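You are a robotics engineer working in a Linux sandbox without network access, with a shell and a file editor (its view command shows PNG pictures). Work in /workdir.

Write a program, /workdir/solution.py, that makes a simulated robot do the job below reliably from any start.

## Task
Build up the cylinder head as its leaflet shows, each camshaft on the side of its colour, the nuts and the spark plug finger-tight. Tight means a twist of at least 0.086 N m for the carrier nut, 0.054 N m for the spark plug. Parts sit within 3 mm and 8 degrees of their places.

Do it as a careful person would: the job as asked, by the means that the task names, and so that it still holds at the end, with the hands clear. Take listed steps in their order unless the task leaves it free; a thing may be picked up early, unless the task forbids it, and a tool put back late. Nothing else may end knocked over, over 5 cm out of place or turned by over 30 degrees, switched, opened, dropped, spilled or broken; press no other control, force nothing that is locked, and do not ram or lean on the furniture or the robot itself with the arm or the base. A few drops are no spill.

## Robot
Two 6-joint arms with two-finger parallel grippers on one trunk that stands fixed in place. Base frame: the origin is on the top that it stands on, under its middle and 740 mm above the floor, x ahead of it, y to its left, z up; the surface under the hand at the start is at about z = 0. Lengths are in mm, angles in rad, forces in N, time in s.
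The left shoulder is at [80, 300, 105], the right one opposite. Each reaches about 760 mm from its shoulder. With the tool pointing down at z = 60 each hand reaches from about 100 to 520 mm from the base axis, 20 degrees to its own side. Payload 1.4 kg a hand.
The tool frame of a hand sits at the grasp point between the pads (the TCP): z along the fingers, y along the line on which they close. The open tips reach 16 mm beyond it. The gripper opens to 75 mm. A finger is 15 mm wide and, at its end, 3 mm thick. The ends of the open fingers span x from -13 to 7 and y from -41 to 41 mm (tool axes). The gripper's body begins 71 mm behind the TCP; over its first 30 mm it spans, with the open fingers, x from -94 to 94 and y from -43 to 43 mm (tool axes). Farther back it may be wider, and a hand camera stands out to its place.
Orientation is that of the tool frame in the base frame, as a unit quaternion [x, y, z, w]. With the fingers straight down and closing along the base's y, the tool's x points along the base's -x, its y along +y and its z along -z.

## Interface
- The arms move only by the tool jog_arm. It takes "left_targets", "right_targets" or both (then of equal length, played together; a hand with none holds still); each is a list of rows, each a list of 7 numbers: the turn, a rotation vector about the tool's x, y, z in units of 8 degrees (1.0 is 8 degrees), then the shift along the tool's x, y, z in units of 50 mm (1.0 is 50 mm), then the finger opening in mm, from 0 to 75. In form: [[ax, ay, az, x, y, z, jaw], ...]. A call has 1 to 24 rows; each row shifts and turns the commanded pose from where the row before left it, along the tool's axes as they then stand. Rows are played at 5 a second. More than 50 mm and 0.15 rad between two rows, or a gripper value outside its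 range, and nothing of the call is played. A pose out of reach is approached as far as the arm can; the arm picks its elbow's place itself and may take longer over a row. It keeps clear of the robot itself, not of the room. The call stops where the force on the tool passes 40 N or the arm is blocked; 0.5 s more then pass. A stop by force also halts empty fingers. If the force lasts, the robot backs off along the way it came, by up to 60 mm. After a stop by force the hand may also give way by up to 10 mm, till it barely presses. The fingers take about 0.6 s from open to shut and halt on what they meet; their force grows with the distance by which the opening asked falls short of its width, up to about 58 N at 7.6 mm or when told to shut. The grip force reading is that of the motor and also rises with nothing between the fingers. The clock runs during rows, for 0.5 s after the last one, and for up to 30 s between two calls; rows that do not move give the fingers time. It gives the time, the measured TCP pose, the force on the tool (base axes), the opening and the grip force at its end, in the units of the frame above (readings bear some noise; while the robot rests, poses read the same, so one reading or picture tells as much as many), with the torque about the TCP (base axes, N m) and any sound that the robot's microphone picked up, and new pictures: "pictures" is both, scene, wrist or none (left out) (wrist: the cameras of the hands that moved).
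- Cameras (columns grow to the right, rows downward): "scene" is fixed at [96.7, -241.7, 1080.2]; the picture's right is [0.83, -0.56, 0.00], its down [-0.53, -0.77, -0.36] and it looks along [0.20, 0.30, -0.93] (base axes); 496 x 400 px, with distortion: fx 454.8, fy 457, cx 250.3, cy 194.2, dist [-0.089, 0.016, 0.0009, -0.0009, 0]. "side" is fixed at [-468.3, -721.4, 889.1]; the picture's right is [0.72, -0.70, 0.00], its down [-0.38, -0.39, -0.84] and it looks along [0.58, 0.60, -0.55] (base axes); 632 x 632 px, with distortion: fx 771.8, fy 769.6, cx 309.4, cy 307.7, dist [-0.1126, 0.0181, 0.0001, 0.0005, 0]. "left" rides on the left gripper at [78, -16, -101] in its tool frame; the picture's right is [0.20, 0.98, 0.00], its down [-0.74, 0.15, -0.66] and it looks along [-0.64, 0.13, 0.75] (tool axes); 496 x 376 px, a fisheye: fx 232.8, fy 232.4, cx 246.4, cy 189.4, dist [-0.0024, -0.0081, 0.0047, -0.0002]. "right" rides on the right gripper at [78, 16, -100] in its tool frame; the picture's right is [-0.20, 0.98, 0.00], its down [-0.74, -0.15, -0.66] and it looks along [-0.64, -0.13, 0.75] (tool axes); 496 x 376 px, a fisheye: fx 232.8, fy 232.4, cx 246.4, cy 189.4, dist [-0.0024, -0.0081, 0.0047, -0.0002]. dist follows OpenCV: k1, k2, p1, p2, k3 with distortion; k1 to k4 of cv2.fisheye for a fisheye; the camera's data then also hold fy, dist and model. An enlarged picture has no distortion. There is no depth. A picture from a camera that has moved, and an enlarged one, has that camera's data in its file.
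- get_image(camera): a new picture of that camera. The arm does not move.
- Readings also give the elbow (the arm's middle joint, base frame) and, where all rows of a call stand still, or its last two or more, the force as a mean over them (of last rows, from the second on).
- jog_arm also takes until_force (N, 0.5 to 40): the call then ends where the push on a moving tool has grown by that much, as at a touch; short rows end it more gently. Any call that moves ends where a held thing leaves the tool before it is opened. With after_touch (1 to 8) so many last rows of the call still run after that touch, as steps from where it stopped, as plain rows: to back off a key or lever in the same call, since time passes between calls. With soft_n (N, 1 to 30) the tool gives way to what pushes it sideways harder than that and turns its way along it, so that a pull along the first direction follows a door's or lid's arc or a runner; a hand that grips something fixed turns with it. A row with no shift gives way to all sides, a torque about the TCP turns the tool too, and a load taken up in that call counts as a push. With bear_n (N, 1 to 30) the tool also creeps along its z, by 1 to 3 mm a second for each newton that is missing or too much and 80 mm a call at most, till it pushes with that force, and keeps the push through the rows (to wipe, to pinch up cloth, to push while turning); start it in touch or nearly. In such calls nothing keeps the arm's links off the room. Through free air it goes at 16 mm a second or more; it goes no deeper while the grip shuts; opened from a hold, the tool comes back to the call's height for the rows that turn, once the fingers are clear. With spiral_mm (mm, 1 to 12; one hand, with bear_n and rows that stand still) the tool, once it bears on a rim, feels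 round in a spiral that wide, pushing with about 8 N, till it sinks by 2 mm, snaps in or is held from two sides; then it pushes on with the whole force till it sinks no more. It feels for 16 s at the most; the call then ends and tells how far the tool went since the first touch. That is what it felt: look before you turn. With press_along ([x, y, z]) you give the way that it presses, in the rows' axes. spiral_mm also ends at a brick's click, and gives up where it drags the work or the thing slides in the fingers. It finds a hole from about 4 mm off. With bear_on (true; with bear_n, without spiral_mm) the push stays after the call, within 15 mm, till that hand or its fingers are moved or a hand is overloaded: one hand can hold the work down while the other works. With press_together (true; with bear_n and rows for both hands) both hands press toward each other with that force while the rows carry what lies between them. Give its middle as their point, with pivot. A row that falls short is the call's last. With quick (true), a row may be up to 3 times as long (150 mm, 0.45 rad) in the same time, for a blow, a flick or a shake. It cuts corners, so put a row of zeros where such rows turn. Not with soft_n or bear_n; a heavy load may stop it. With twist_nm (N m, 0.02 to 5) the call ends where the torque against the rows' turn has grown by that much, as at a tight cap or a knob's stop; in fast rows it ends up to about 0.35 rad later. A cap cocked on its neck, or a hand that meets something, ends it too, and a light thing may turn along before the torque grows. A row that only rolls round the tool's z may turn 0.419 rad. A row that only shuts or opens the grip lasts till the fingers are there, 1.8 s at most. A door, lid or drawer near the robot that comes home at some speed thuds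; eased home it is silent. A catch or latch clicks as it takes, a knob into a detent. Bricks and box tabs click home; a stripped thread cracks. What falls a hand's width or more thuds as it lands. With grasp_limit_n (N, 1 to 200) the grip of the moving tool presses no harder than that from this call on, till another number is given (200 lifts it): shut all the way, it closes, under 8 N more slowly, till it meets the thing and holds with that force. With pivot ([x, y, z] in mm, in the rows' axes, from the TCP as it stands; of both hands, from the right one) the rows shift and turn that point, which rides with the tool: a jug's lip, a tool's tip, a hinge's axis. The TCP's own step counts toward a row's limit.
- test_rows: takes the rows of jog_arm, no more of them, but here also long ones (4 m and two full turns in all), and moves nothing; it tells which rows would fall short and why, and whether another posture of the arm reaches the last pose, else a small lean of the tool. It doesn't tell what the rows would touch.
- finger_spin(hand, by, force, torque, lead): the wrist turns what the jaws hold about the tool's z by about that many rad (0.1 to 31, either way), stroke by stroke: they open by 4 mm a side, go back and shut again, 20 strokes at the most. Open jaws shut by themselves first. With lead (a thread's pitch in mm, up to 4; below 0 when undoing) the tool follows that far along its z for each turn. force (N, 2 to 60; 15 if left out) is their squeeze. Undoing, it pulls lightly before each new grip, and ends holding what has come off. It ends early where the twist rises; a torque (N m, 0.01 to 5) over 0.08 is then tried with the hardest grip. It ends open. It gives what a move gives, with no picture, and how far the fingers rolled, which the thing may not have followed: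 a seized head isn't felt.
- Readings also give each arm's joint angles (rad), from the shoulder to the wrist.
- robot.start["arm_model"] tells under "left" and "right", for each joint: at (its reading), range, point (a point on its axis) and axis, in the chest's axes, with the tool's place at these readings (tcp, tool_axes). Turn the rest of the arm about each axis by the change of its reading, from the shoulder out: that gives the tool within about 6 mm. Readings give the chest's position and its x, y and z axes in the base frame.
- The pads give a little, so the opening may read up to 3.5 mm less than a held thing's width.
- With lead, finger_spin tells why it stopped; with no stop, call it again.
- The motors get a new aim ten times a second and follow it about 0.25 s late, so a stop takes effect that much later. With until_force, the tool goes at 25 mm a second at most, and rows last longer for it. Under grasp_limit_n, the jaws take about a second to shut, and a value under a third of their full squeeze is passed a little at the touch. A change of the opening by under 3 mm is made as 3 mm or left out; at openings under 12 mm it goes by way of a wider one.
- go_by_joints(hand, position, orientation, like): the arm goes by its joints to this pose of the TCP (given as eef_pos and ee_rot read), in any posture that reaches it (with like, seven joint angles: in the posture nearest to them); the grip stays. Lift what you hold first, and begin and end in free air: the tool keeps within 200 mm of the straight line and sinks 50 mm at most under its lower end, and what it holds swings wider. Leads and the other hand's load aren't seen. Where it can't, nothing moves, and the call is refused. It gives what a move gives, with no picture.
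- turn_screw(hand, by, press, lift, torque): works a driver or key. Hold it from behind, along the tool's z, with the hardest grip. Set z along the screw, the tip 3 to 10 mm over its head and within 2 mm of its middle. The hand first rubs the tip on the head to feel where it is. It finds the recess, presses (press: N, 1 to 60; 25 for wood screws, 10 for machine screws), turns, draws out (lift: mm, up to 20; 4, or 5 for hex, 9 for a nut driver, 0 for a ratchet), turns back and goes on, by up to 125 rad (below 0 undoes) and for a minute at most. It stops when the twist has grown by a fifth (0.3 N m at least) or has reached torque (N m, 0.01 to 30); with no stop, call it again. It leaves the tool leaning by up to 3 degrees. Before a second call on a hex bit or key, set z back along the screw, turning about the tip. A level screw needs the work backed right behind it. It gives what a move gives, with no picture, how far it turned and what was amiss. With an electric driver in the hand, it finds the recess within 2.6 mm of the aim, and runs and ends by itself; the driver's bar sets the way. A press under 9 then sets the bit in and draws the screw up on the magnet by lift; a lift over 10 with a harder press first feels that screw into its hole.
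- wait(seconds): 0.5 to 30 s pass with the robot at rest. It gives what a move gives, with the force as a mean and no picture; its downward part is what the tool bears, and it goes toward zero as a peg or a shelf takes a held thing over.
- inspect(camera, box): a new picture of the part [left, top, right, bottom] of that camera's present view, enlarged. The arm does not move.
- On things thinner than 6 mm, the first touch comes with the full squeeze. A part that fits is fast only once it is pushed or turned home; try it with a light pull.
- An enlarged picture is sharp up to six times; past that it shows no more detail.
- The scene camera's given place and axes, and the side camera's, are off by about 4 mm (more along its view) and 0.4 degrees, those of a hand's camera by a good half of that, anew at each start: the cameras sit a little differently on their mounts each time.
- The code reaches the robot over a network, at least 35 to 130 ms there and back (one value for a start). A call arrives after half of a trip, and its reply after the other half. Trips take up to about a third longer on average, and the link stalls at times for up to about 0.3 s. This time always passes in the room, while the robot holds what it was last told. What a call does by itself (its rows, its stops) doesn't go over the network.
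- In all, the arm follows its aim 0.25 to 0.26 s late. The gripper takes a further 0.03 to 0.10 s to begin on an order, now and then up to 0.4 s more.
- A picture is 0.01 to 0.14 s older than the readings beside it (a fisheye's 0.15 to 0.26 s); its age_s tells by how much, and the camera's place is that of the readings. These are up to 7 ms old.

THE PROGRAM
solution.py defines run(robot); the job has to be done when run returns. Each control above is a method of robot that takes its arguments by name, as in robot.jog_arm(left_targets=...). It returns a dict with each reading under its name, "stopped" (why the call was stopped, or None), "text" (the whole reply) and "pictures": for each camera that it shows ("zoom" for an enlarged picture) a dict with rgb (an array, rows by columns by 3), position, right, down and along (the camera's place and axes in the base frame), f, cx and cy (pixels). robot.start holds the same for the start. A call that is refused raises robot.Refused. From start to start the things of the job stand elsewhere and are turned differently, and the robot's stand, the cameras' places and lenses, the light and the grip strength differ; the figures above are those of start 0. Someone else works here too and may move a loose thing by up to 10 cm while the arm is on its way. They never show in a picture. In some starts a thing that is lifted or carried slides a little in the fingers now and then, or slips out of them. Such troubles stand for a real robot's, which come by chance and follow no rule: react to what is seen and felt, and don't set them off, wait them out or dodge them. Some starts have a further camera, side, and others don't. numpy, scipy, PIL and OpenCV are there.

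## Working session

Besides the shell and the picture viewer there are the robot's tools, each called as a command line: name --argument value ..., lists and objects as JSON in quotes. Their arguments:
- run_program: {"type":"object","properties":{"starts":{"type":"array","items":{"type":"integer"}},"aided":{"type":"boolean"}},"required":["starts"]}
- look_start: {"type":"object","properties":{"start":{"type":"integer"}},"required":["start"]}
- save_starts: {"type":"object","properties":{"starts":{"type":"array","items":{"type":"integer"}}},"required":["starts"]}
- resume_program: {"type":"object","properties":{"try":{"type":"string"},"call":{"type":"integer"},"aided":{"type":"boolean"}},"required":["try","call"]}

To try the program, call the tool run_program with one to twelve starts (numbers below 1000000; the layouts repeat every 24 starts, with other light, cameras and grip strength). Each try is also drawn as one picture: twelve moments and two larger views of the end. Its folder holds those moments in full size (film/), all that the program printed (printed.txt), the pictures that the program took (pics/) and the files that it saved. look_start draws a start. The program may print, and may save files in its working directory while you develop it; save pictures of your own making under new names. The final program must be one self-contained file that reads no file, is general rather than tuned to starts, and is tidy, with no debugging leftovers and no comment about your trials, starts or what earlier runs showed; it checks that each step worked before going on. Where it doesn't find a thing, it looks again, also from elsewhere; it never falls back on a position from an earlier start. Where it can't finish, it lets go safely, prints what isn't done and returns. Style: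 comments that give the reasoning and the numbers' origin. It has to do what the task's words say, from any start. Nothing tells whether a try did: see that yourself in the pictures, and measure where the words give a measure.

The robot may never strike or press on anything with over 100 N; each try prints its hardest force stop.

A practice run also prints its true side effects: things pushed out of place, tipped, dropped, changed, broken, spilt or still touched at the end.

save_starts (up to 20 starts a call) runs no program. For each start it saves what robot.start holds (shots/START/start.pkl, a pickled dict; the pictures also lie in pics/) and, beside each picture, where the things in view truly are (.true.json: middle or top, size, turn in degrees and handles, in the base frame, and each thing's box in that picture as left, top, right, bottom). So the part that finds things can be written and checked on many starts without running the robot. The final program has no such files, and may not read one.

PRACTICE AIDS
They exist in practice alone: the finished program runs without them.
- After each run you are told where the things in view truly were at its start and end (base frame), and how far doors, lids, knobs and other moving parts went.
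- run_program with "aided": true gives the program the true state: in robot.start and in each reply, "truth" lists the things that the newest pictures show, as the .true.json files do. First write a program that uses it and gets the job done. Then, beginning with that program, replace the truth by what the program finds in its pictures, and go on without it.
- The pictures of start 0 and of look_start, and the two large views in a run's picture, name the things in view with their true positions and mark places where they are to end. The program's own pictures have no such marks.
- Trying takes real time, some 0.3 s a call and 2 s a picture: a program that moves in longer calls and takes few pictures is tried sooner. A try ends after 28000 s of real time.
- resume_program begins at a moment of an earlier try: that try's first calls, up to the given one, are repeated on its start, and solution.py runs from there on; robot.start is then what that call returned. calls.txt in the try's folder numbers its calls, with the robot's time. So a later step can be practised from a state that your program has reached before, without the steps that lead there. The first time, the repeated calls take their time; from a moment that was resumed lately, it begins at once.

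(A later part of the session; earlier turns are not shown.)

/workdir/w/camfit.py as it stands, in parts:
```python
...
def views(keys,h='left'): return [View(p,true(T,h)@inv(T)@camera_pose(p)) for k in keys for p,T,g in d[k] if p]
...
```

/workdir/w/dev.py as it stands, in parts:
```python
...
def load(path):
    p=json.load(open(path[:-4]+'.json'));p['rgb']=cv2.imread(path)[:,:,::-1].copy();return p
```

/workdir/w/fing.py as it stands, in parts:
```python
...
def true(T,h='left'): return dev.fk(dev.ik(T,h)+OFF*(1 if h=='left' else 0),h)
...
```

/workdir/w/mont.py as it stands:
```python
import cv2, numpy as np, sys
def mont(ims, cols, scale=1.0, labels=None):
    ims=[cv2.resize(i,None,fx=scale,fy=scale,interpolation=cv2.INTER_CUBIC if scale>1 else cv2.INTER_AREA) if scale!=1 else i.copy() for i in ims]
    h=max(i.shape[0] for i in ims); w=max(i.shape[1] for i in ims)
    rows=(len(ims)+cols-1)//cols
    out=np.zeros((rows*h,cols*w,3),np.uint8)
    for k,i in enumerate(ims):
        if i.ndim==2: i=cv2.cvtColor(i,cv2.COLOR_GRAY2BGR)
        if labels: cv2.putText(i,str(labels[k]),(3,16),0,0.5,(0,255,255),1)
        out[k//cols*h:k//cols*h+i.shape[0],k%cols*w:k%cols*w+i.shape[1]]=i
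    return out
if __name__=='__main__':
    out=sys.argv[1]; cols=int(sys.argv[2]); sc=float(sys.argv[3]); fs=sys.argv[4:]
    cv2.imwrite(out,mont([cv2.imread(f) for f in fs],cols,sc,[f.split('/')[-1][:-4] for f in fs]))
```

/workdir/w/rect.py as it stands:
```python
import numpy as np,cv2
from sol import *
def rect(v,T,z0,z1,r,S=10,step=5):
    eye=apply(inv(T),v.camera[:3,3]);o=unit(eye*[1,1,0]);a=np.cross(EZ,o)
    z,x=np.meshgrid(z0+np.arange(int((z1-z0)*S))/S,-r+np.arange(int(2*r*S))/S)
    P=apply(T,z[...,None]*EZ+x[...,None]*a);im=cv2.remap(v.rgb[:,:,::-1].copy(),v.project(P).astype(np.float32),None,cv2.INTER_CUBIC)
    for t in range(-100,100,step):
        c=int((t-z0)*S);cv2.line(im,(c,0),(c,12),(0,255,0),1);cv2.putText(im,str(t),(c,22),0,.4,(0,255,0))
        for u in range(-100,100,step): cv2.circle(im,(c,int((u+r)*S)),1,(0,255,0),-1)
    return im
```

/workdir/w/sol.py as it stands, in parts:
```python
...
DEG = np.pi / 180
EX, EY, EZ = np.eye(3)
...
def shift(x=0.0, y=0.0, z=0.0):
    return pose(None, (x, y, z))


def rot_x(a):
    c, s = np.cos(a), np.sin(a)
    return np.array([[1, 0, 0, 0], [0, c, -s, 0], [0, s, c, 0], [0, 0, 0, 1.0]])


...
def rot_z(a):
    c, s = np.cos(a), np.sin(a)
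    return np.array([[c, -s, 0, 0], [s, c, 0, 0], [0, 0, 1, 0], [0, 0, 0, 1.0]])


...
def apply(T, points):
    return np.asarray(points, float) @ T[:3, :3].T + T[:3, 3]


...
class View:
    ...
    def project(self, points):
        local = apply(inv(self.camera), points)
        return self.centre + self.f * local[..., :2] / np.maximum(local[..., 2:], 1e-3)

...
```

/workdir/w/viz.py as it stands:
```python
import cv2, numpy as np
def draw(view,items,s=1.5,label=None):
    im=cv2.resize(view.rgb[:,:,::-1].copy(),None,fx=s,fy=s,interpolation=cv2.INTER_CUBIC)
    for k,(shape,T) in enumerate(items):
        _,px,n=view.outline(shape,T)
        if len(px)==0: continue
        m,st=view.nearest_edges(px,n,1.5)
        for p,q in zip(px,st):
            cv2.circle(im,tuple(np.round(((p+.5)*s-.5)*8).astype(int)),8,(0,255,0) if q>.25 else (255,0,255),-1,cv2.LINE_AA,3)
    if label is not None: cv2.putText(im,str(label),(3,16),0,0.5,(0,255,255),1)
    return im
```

View /workdir/w/m.png

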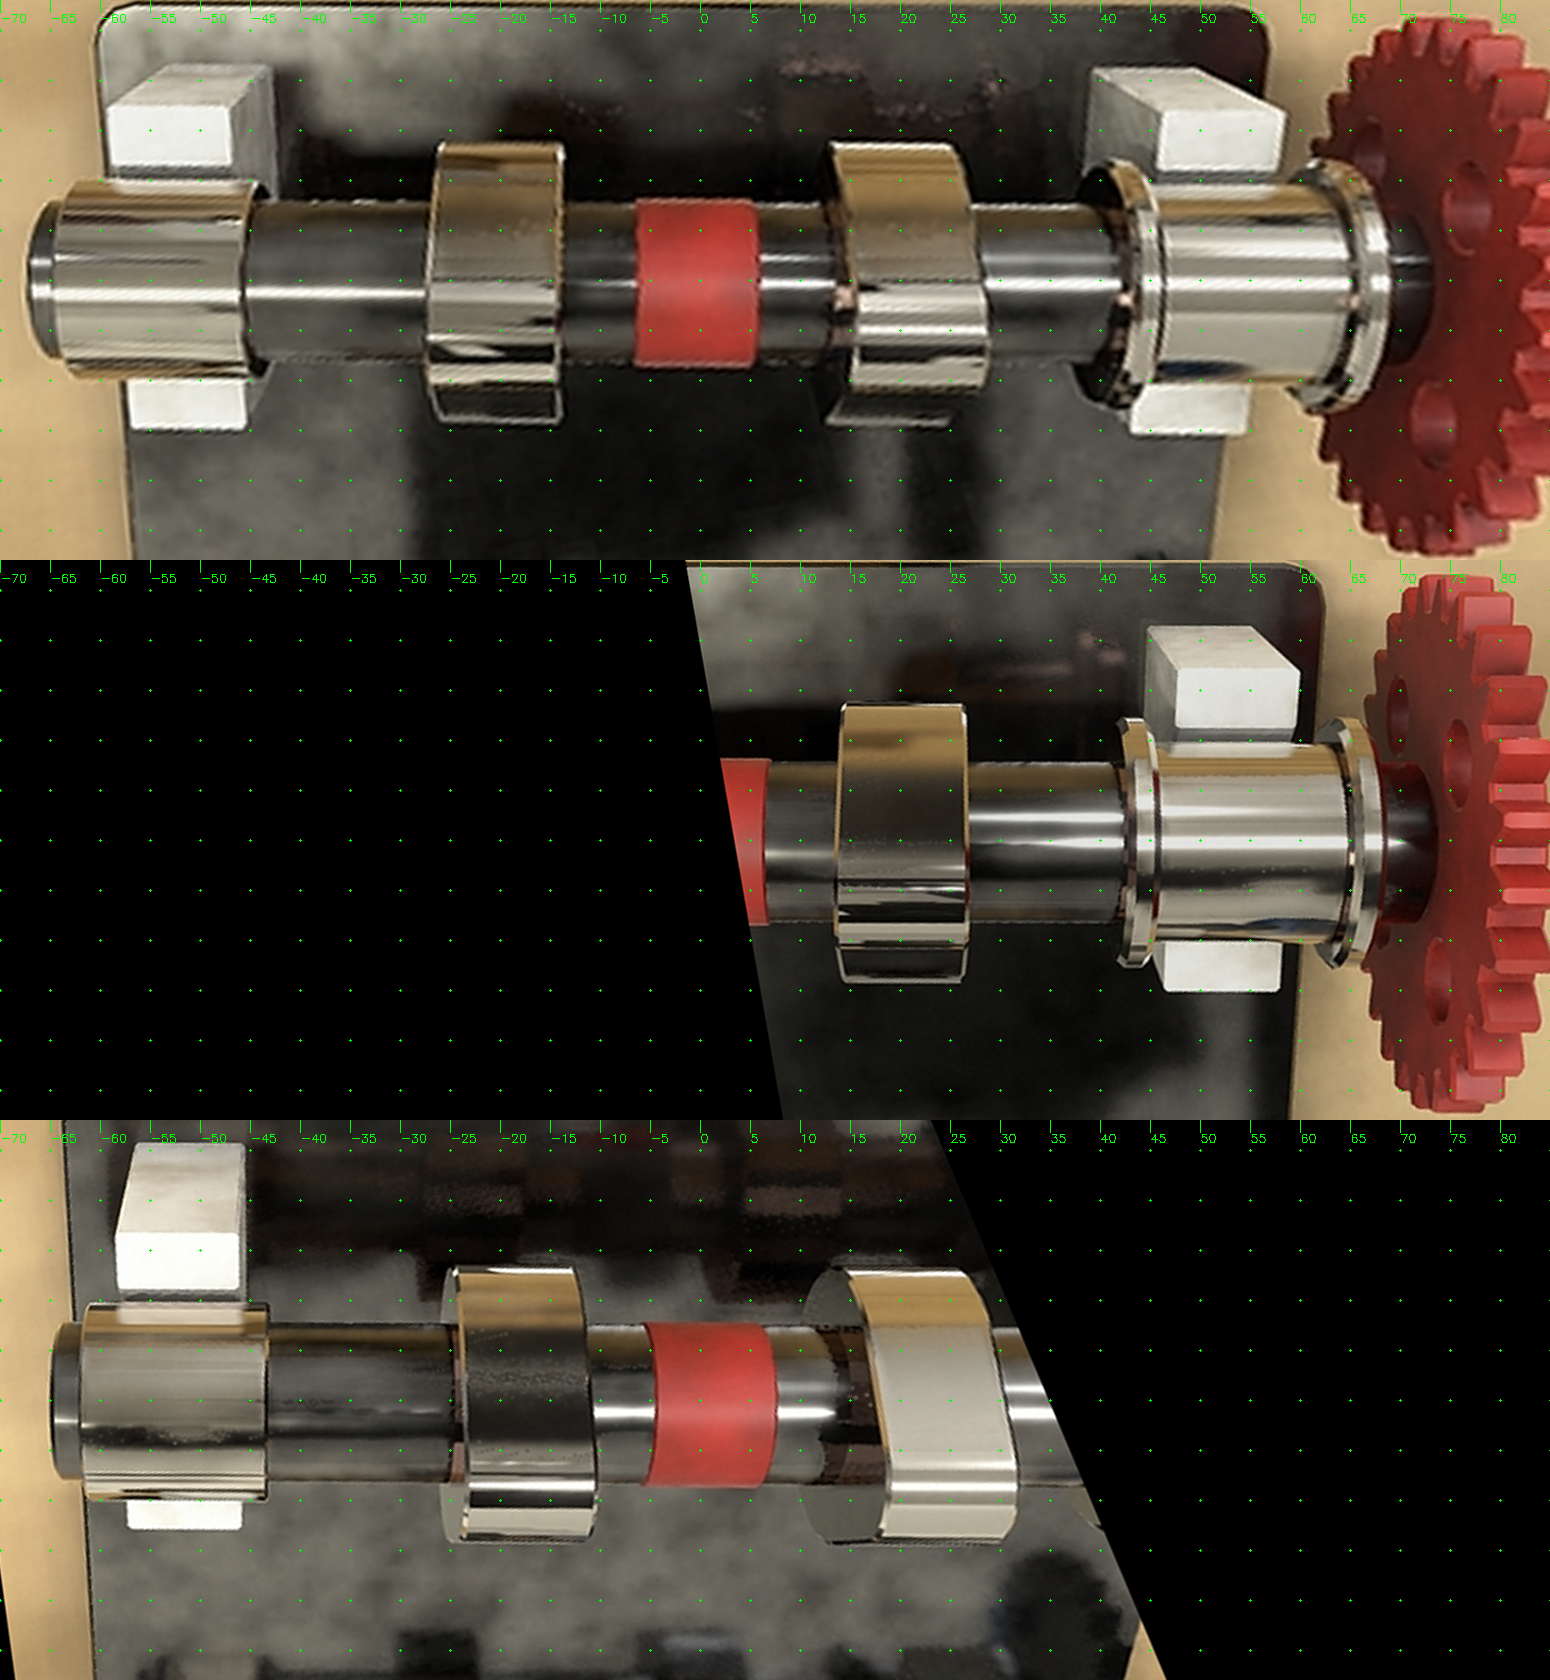

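```bash
cd /workdir; python3 - <<'E'
import json,glob
for s in range(24):
    seen={}
    for f in glob.glob(f'shots/{s}/pics/*.true.json'):
        for t in json.load(open(f))['things']:
            if 'camshaft' in t['name']: seen[t['name'][:3]]=(t['centre'],t['yaw'],t['tilt'],t['size'])
    print(s,seen)
E
ls runs/ runs/00*/pics | head -120
```

```text
0 {'blu': ([490.0, 107.0, 18.0], -109.0, 7, [144.0, 51.0, 51.0]), 'red': ([371.0, 313.0, 34.0], -95.0, 0, [144.0, 51.0, 51.0])}
1 {'blu': ([439.0, 273.0, 34.0], -92.0, 0, [144.0, 51.0, 51.0]), 'red': ([355.0, 276.0, 34.0], -92.0, 0, [144.0, 51.0, 51.0])}
2 {'blu': ([353.0, 529.0, 34.0], -92.0, 0, [144.0, 51.0, 51.0]), 'red': ([269.0, 532.0, 34.0], -92.0, 0, [144.0, 51.0, 51.0])}
3 {'blu': ([503.0, 256.0, 34.0], -93.0, 0, [144.0, 51.0, 51.0]), 'red': ([420.0, 260.0, 34.0], -93.0, 0, [144.0, 51.0, 51.0])}
4 {'blu': ([510.0, 280.0, 34.0], -90.0, 0, [144.0, 51.0, 51.0]), 'red': ([189.0, 2.0, 18.0], -176.0, 126, [144.0, 51.0, 51.0])}
5 {'blu': ([400.0, 419.0, 34.0], -91.0, 0, [144.0, 51.0, 51.0]), 'red': ([180.0, 300.0, 18.0], -97.0, 7, [144.0, 51.0, 51.0])}
6 {'blu': ([433.0, 279.0, 34.0], -91.0, 0, [144.0, 51.0, 51.0]), 'red': ([235.0, 288.0, 18.0], 104.0, 126, [144.0, 51.0, 51.0])}
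7 {'blu': ([493.0, 71.0, 18.0], 104.0, 7, [144.0, 51.0, 51.0]), 'red': ([398.0, 259.0, 34.0], -89.0, 0, [144.0, 51.0, 51.0])}
8 {'blu': ([408.0, 583.0, 34.0], -91.0, 0, [144.0, 51.0, 51.0]), 'red': ([142.0, 580.0, 18.0], -123.0, 7, [144.0, 51.0, 51.0])}
9 {'blu': ([452.0, 285.0, 34.0], -90.0, 0, [144.0, 51.0, 51.0]), 'red': ([368.0, 285.0, 34.0], -90.0, 0, [144.0, 51.0, 51.0])}
10 {'blu': ([466.0, 593.0, 34.0], -83.0, 0, [144.0, 51.0, 51.0]), 'red': ([238.0, 290.0, 18.0], 94.0, 7, [144.0, 51.0, 51.0])}
11 {'blu': ([457.0, 310.0, 34.0], -88.0, 0, [144.0, 51.0, 51.0]), 'red': ([373.0, 307.0, 34.0], -88.0, 0, [144.0, 51.0, 51.0]), 'cam': ([415.0, 300.0, 16.0], -88.0, 0, [132.0, 132.0, 31.0])}
12 {'blu': ([483.0, 610.0, 34.0], -91.0, 0, [144.0, 51.0, 51.0]), 'red': ([399.0, 611.0, 34.0], -91.0, 0, [144.0, 51.0, 51.0])}
13 {'blu': ([464.0, 295.0, 34.0], -101.0, 0, [144.0, 51.0, 51.0]), 'red': ([223.0, 330.0, 18.0], 102.0, 126, [144.0, 51.0, 51.0])}
14 {'blu': ([479.0, 290.0, 34.0], -85.0, 0, [144.0, 51.0, 51.0]), 'red': ([215.0, 167.0, 18.0], -160.0, 7, [144.0, 51.0, 51.0])}
15 {'blu': ([447.0, 353.0, 34.0], -87.0, 0, [144.0, 51.0, 51.0]), 'red': ([131.0, 102.0, 18.0], 2.0, 7, [144.0, 51.0, 51.0])}
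16 {'blu': ([470.0, 258.0, 34.0], -118.0, 0, [144.0, 51.0, 51.0]), 'red': ([192.0, 76.0, 18.0], -56.0, 7, [144.0, 51.0, 51.0])}
17 {'blu': ([424.0, 604.0, 34.0], -93.0, 0, [144.0, 51.0, 51.0]), 'red': ([340.0, 609.0, 34.0], -93.0, 0, [144.0, 51.0, 51.0])}
18 {'blu': ([482.0, 602.0, 34.0], -102.0, 0, [144.0, 51.0, 51.0]), 'red': ([163.0, 531.0, 18.0], 144.0, 126, [144.0, 51.0, 51.0])}
19 {'blu': ([501.0, 315.0, 34.0], -100.0, 0, [144.0, 51.0, 51.0]), 'red': ([418.0, 329.0, 34.0], -100.0, 0, [144.0, 51.0, 51.0])}
20 {'blu': ([408.0, 588.0, 34.0], -93.0, 0, [144.0, 51.0, 51.0]), 'red': ([324.0, 591.0, 34.0], -93.0, 0, [144.0, 51.0, 51.0])}
21 {'blu': ([442.0, 257.0, 34.0], -91.0, 0, [144.0, 51.0, 51.0]), 'red': ([358.0, 259.0, 34.0], -91.0, 0, [144.0, 51.0, 51.0])}
22 {'blu': ([222.0, 107.0, 23.0], 2.0, 2, [144.0, 51.0, 51.0]), 'red': ([428.0, 309.0, 34.0], -86.0, 0, [144.0, 51.0, 51.0])}
23 {'blu': ([462.0, 292.0, 34.0], -92.0, 0, [144.0, 51.0, 51.0]), 'red': ([221.0, 126.0, 23.0], 10.0, 2, [144.0, 51.0, 51.0])}
runs/:
003_start9
004_start9
005_start9
006_start3
006_start9
007_start3
007_start9
008_start9
009_start9

runs/003_start9/pics:
000_left.json
000_left.png
000_right.json
000_right.png
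000_scene.json
000_scene.png
000_side.json
000_side.png
001_zoom.json
001_zoom.png
002_zoom.json
002_zoom.png
003_zoom.json
003_zoom.png
004_zoom.json
004_zoom.png
005_zoom.json
005_zoom.png
006_zoom.json
006_zoom.png
007_zoom.json
007_zoom.png
008_zoom.json
008_zoom.png
009_zoom.json
009_zoom.png
010_zoom.json
010_zoom.png
011_zoom.json
011_zoom.png

runs/004_start9/pics:
000_left.json
000_left.png
000_right.json
000_right.png
000_scene.json
000_scene.png
000_side.json
000_side.png
075_left.json
075_left.png
076_zoom.json
076_zoom.png
077_zoom.json
077_zoom.png
078_zoom.json
078_zoom.png
079_zoom.json
079_zoom.png

runs/005_start9/pics:
000_left.json
000_left.png
000_right.json
000_right.png
000_scene.json
000_scene.png
000_side.json
000_side.png
001_zoom.json
001_zoom.png
002_zoom.json
002_zoom.png
003_zoom.json
003_zoom.png
004_zoom.json
004_zoom.png
009_zoom.json
009_zoom.png
010_zoom.json
010_zoom.png
013_zoom.json
013_zoom.png
014_zoom.json
014_zoom.png
018_zoom.json
018_zoom.png
019_zoom.json
019_zoom.png
022_zoom.json
022_zoom.png
023_zoom.json
023_zoom.png
027_zoom.json
027_zoom.png
028_zoom.json
028_zoom.png
032_zoom.json
032_zoom.png
033_zoom.json
033_zoom.png
038_zoom.json
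038_zoom.png
039_zoom.json
039_zoom.png
043_zoom.json
043_zoom.png
044_zoom.json
044_zoom.png

runs/006_start3/pics:
000_left.json
000_left.png
000_right.json
000_right.png
000_scene.json
000_scene.png
```

```bash
cd /workdir/w; python3 mont.py m.png 4 0.5 ../runs/003_start9/pics/0{01,02,03,04,05,06,07,08,09,10,11}_zoom.png
```

```text
(no output)
```

View /workdir/w/m.png

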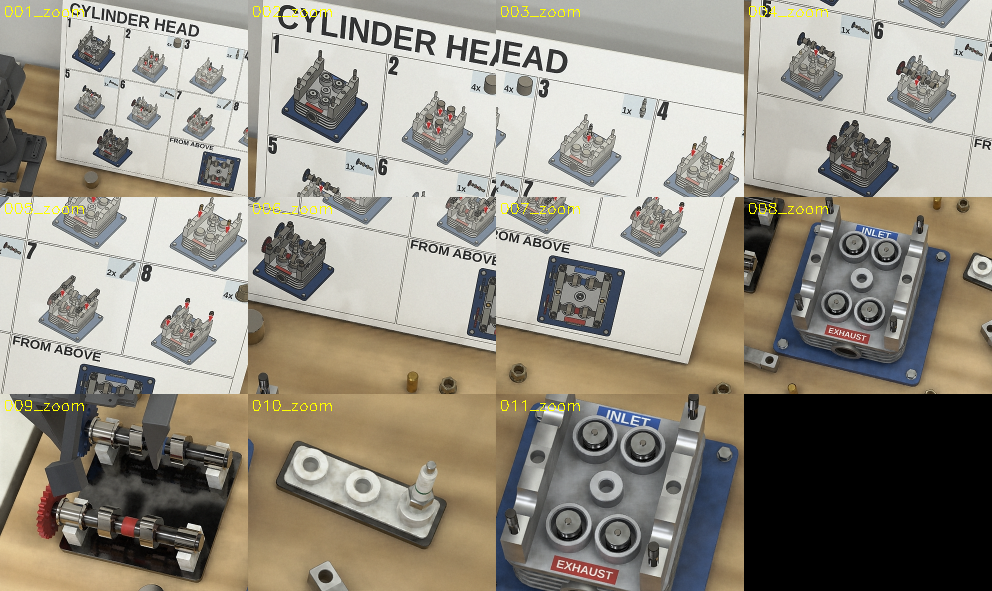

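```bash
cd /workdir/w; python3 mont.py m.png 2 1.7 ../runs/003_start9/pics/0{04,05,06,07}_zoom.png
```

```text
(no output)
```

View /workdir/w/m.png

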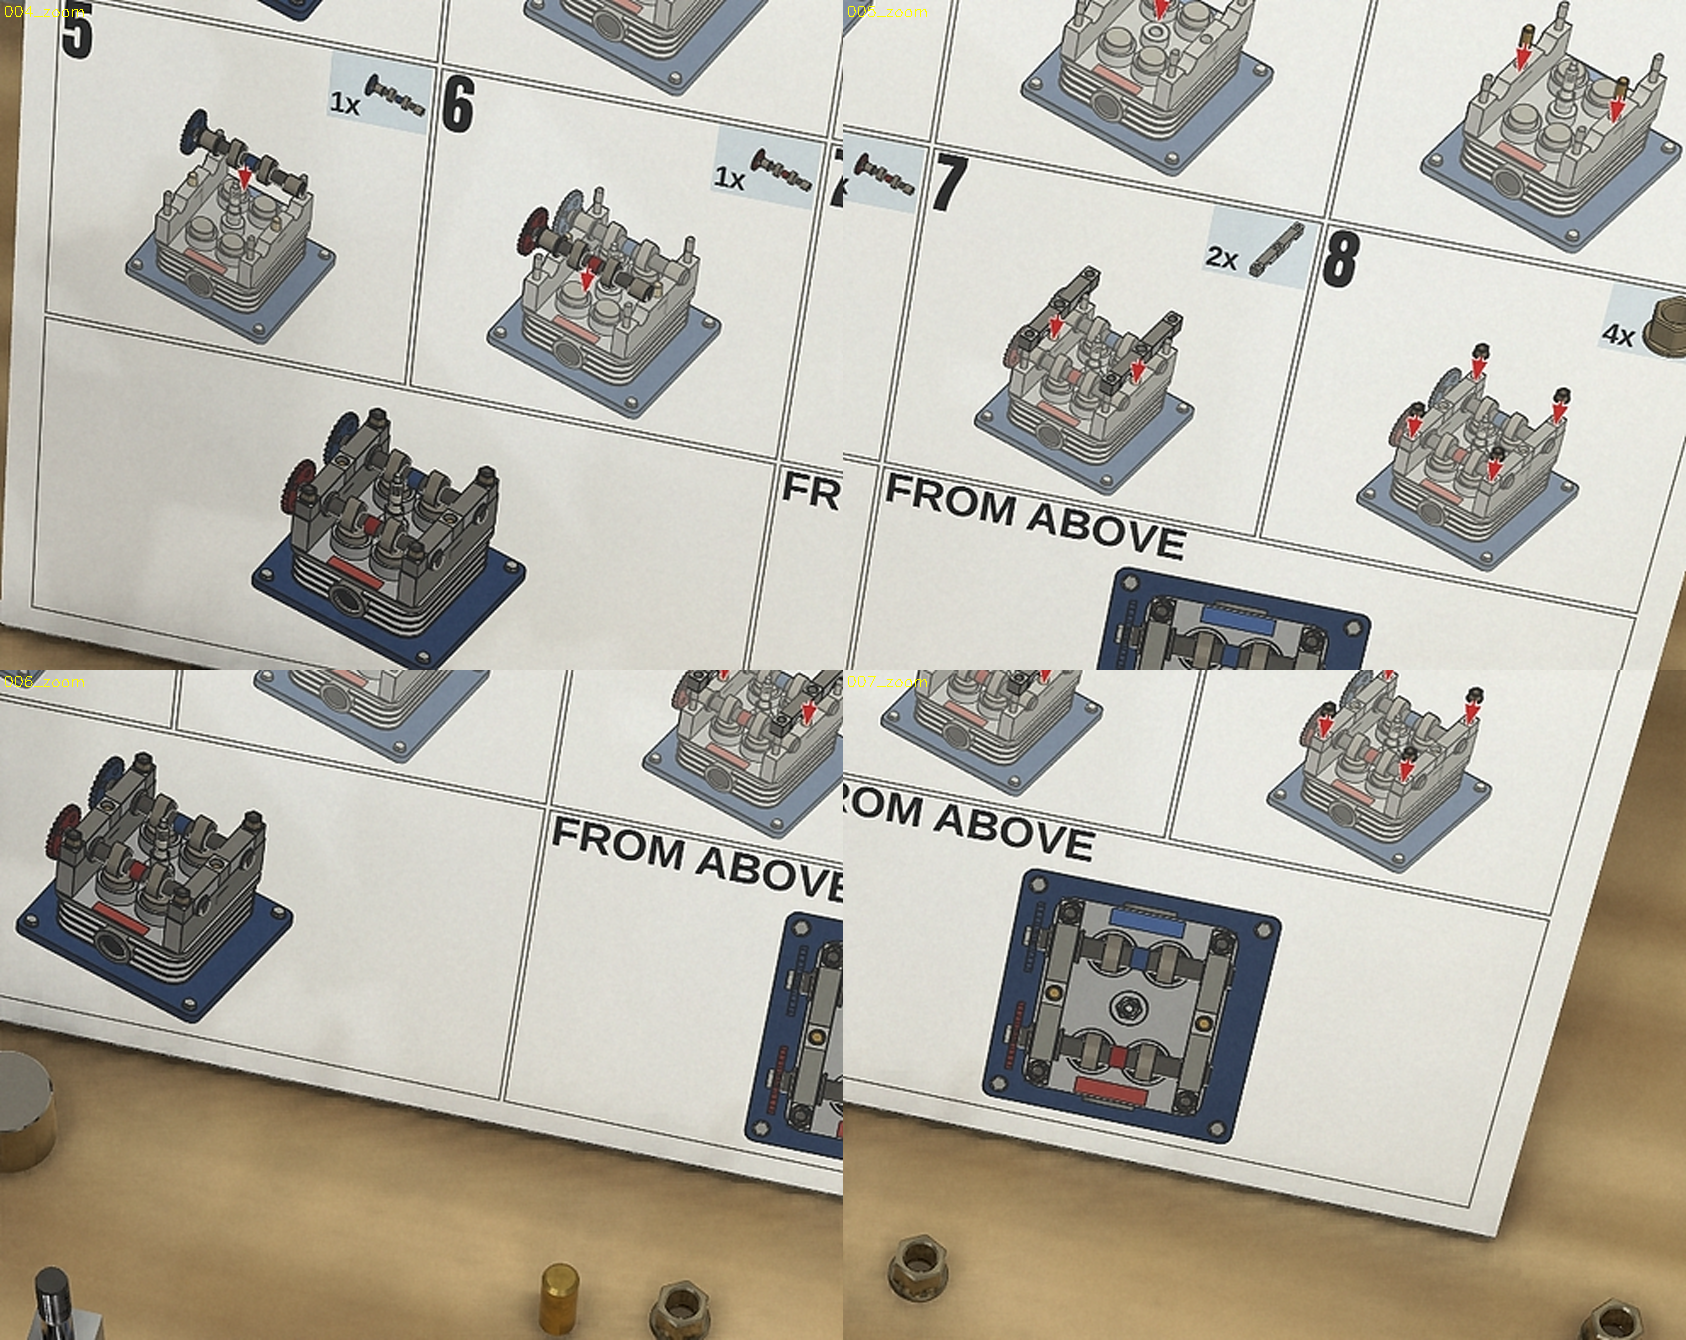

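```bash
cd /workdir/w; cat >> rect.py <<'E'
def plane(v,T,x0,x1,y0,y1,S=10,step=5):
    x,y=np.meshgrid(x0+np.arange(int((x1-x0)*S))/S,y0+np.arange(int((y1-y0)*S))/S)
    P=apply(T,x[...,None]*EX+y[...,None]*EY);im=cv2.remap(v.rgb[:,:,::-1].copy(),v.project(P).astype(np.float32),None,cv2.INTER_CUBIC)
    for t in range(-100,100,step):
        c=int((t-x0)*S);cv2.putText(im,str(t),(c,12),0,.35,(0,255,0));cv2.putText(im,str(t),(0,int((t-y0)*S)),0,.35,(0,255,0))
        for u in range(-100,100,step): cv2.circle(im,(c,int((u-y0)*S)),1,(0,255,0),-1)
    return im
E
cat > t.py <<'E'
from camfit import *
from rect import *
V=views(['cam','camz']);T0=shift(366.5,276.3,34)@rot_x(-np.pi/2)
ims=[plane(V[2],T0@shift(z=70),-30,30,-30,30,8),plane(V[5],T0@shift(z=76),-30,30,-30,30,8),plane(V[1],T0@shift(z=76),-30,30,-30,30,8)]
V=views(['carrier']);T0=shift(267,226,0)@rot_z(86*DEG)
a=mont(ims,3)
b=mont([plane(v,T0@shift(z=18),-80,80,-14,14,9) for v in V]+[plane(V[2],T0@shift(y=8)@rot_x(-np.pi/2),-80,80,-24,4,9)],1)
cv2.imwrite('m.png',np.vstack([a,b]))
V=views(['plug','plugz'],'right');T0=shift(426,-123,0)
cv2.imwrite('m2.png',mont([cv2.resize(v.rgb[:,:,::-1],None,fx=1.6,fy=1.6,interpolation=cv2.INTER_CUBIC) for v in V],2))
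E
python3 t.py
```

```text
(no output)
```

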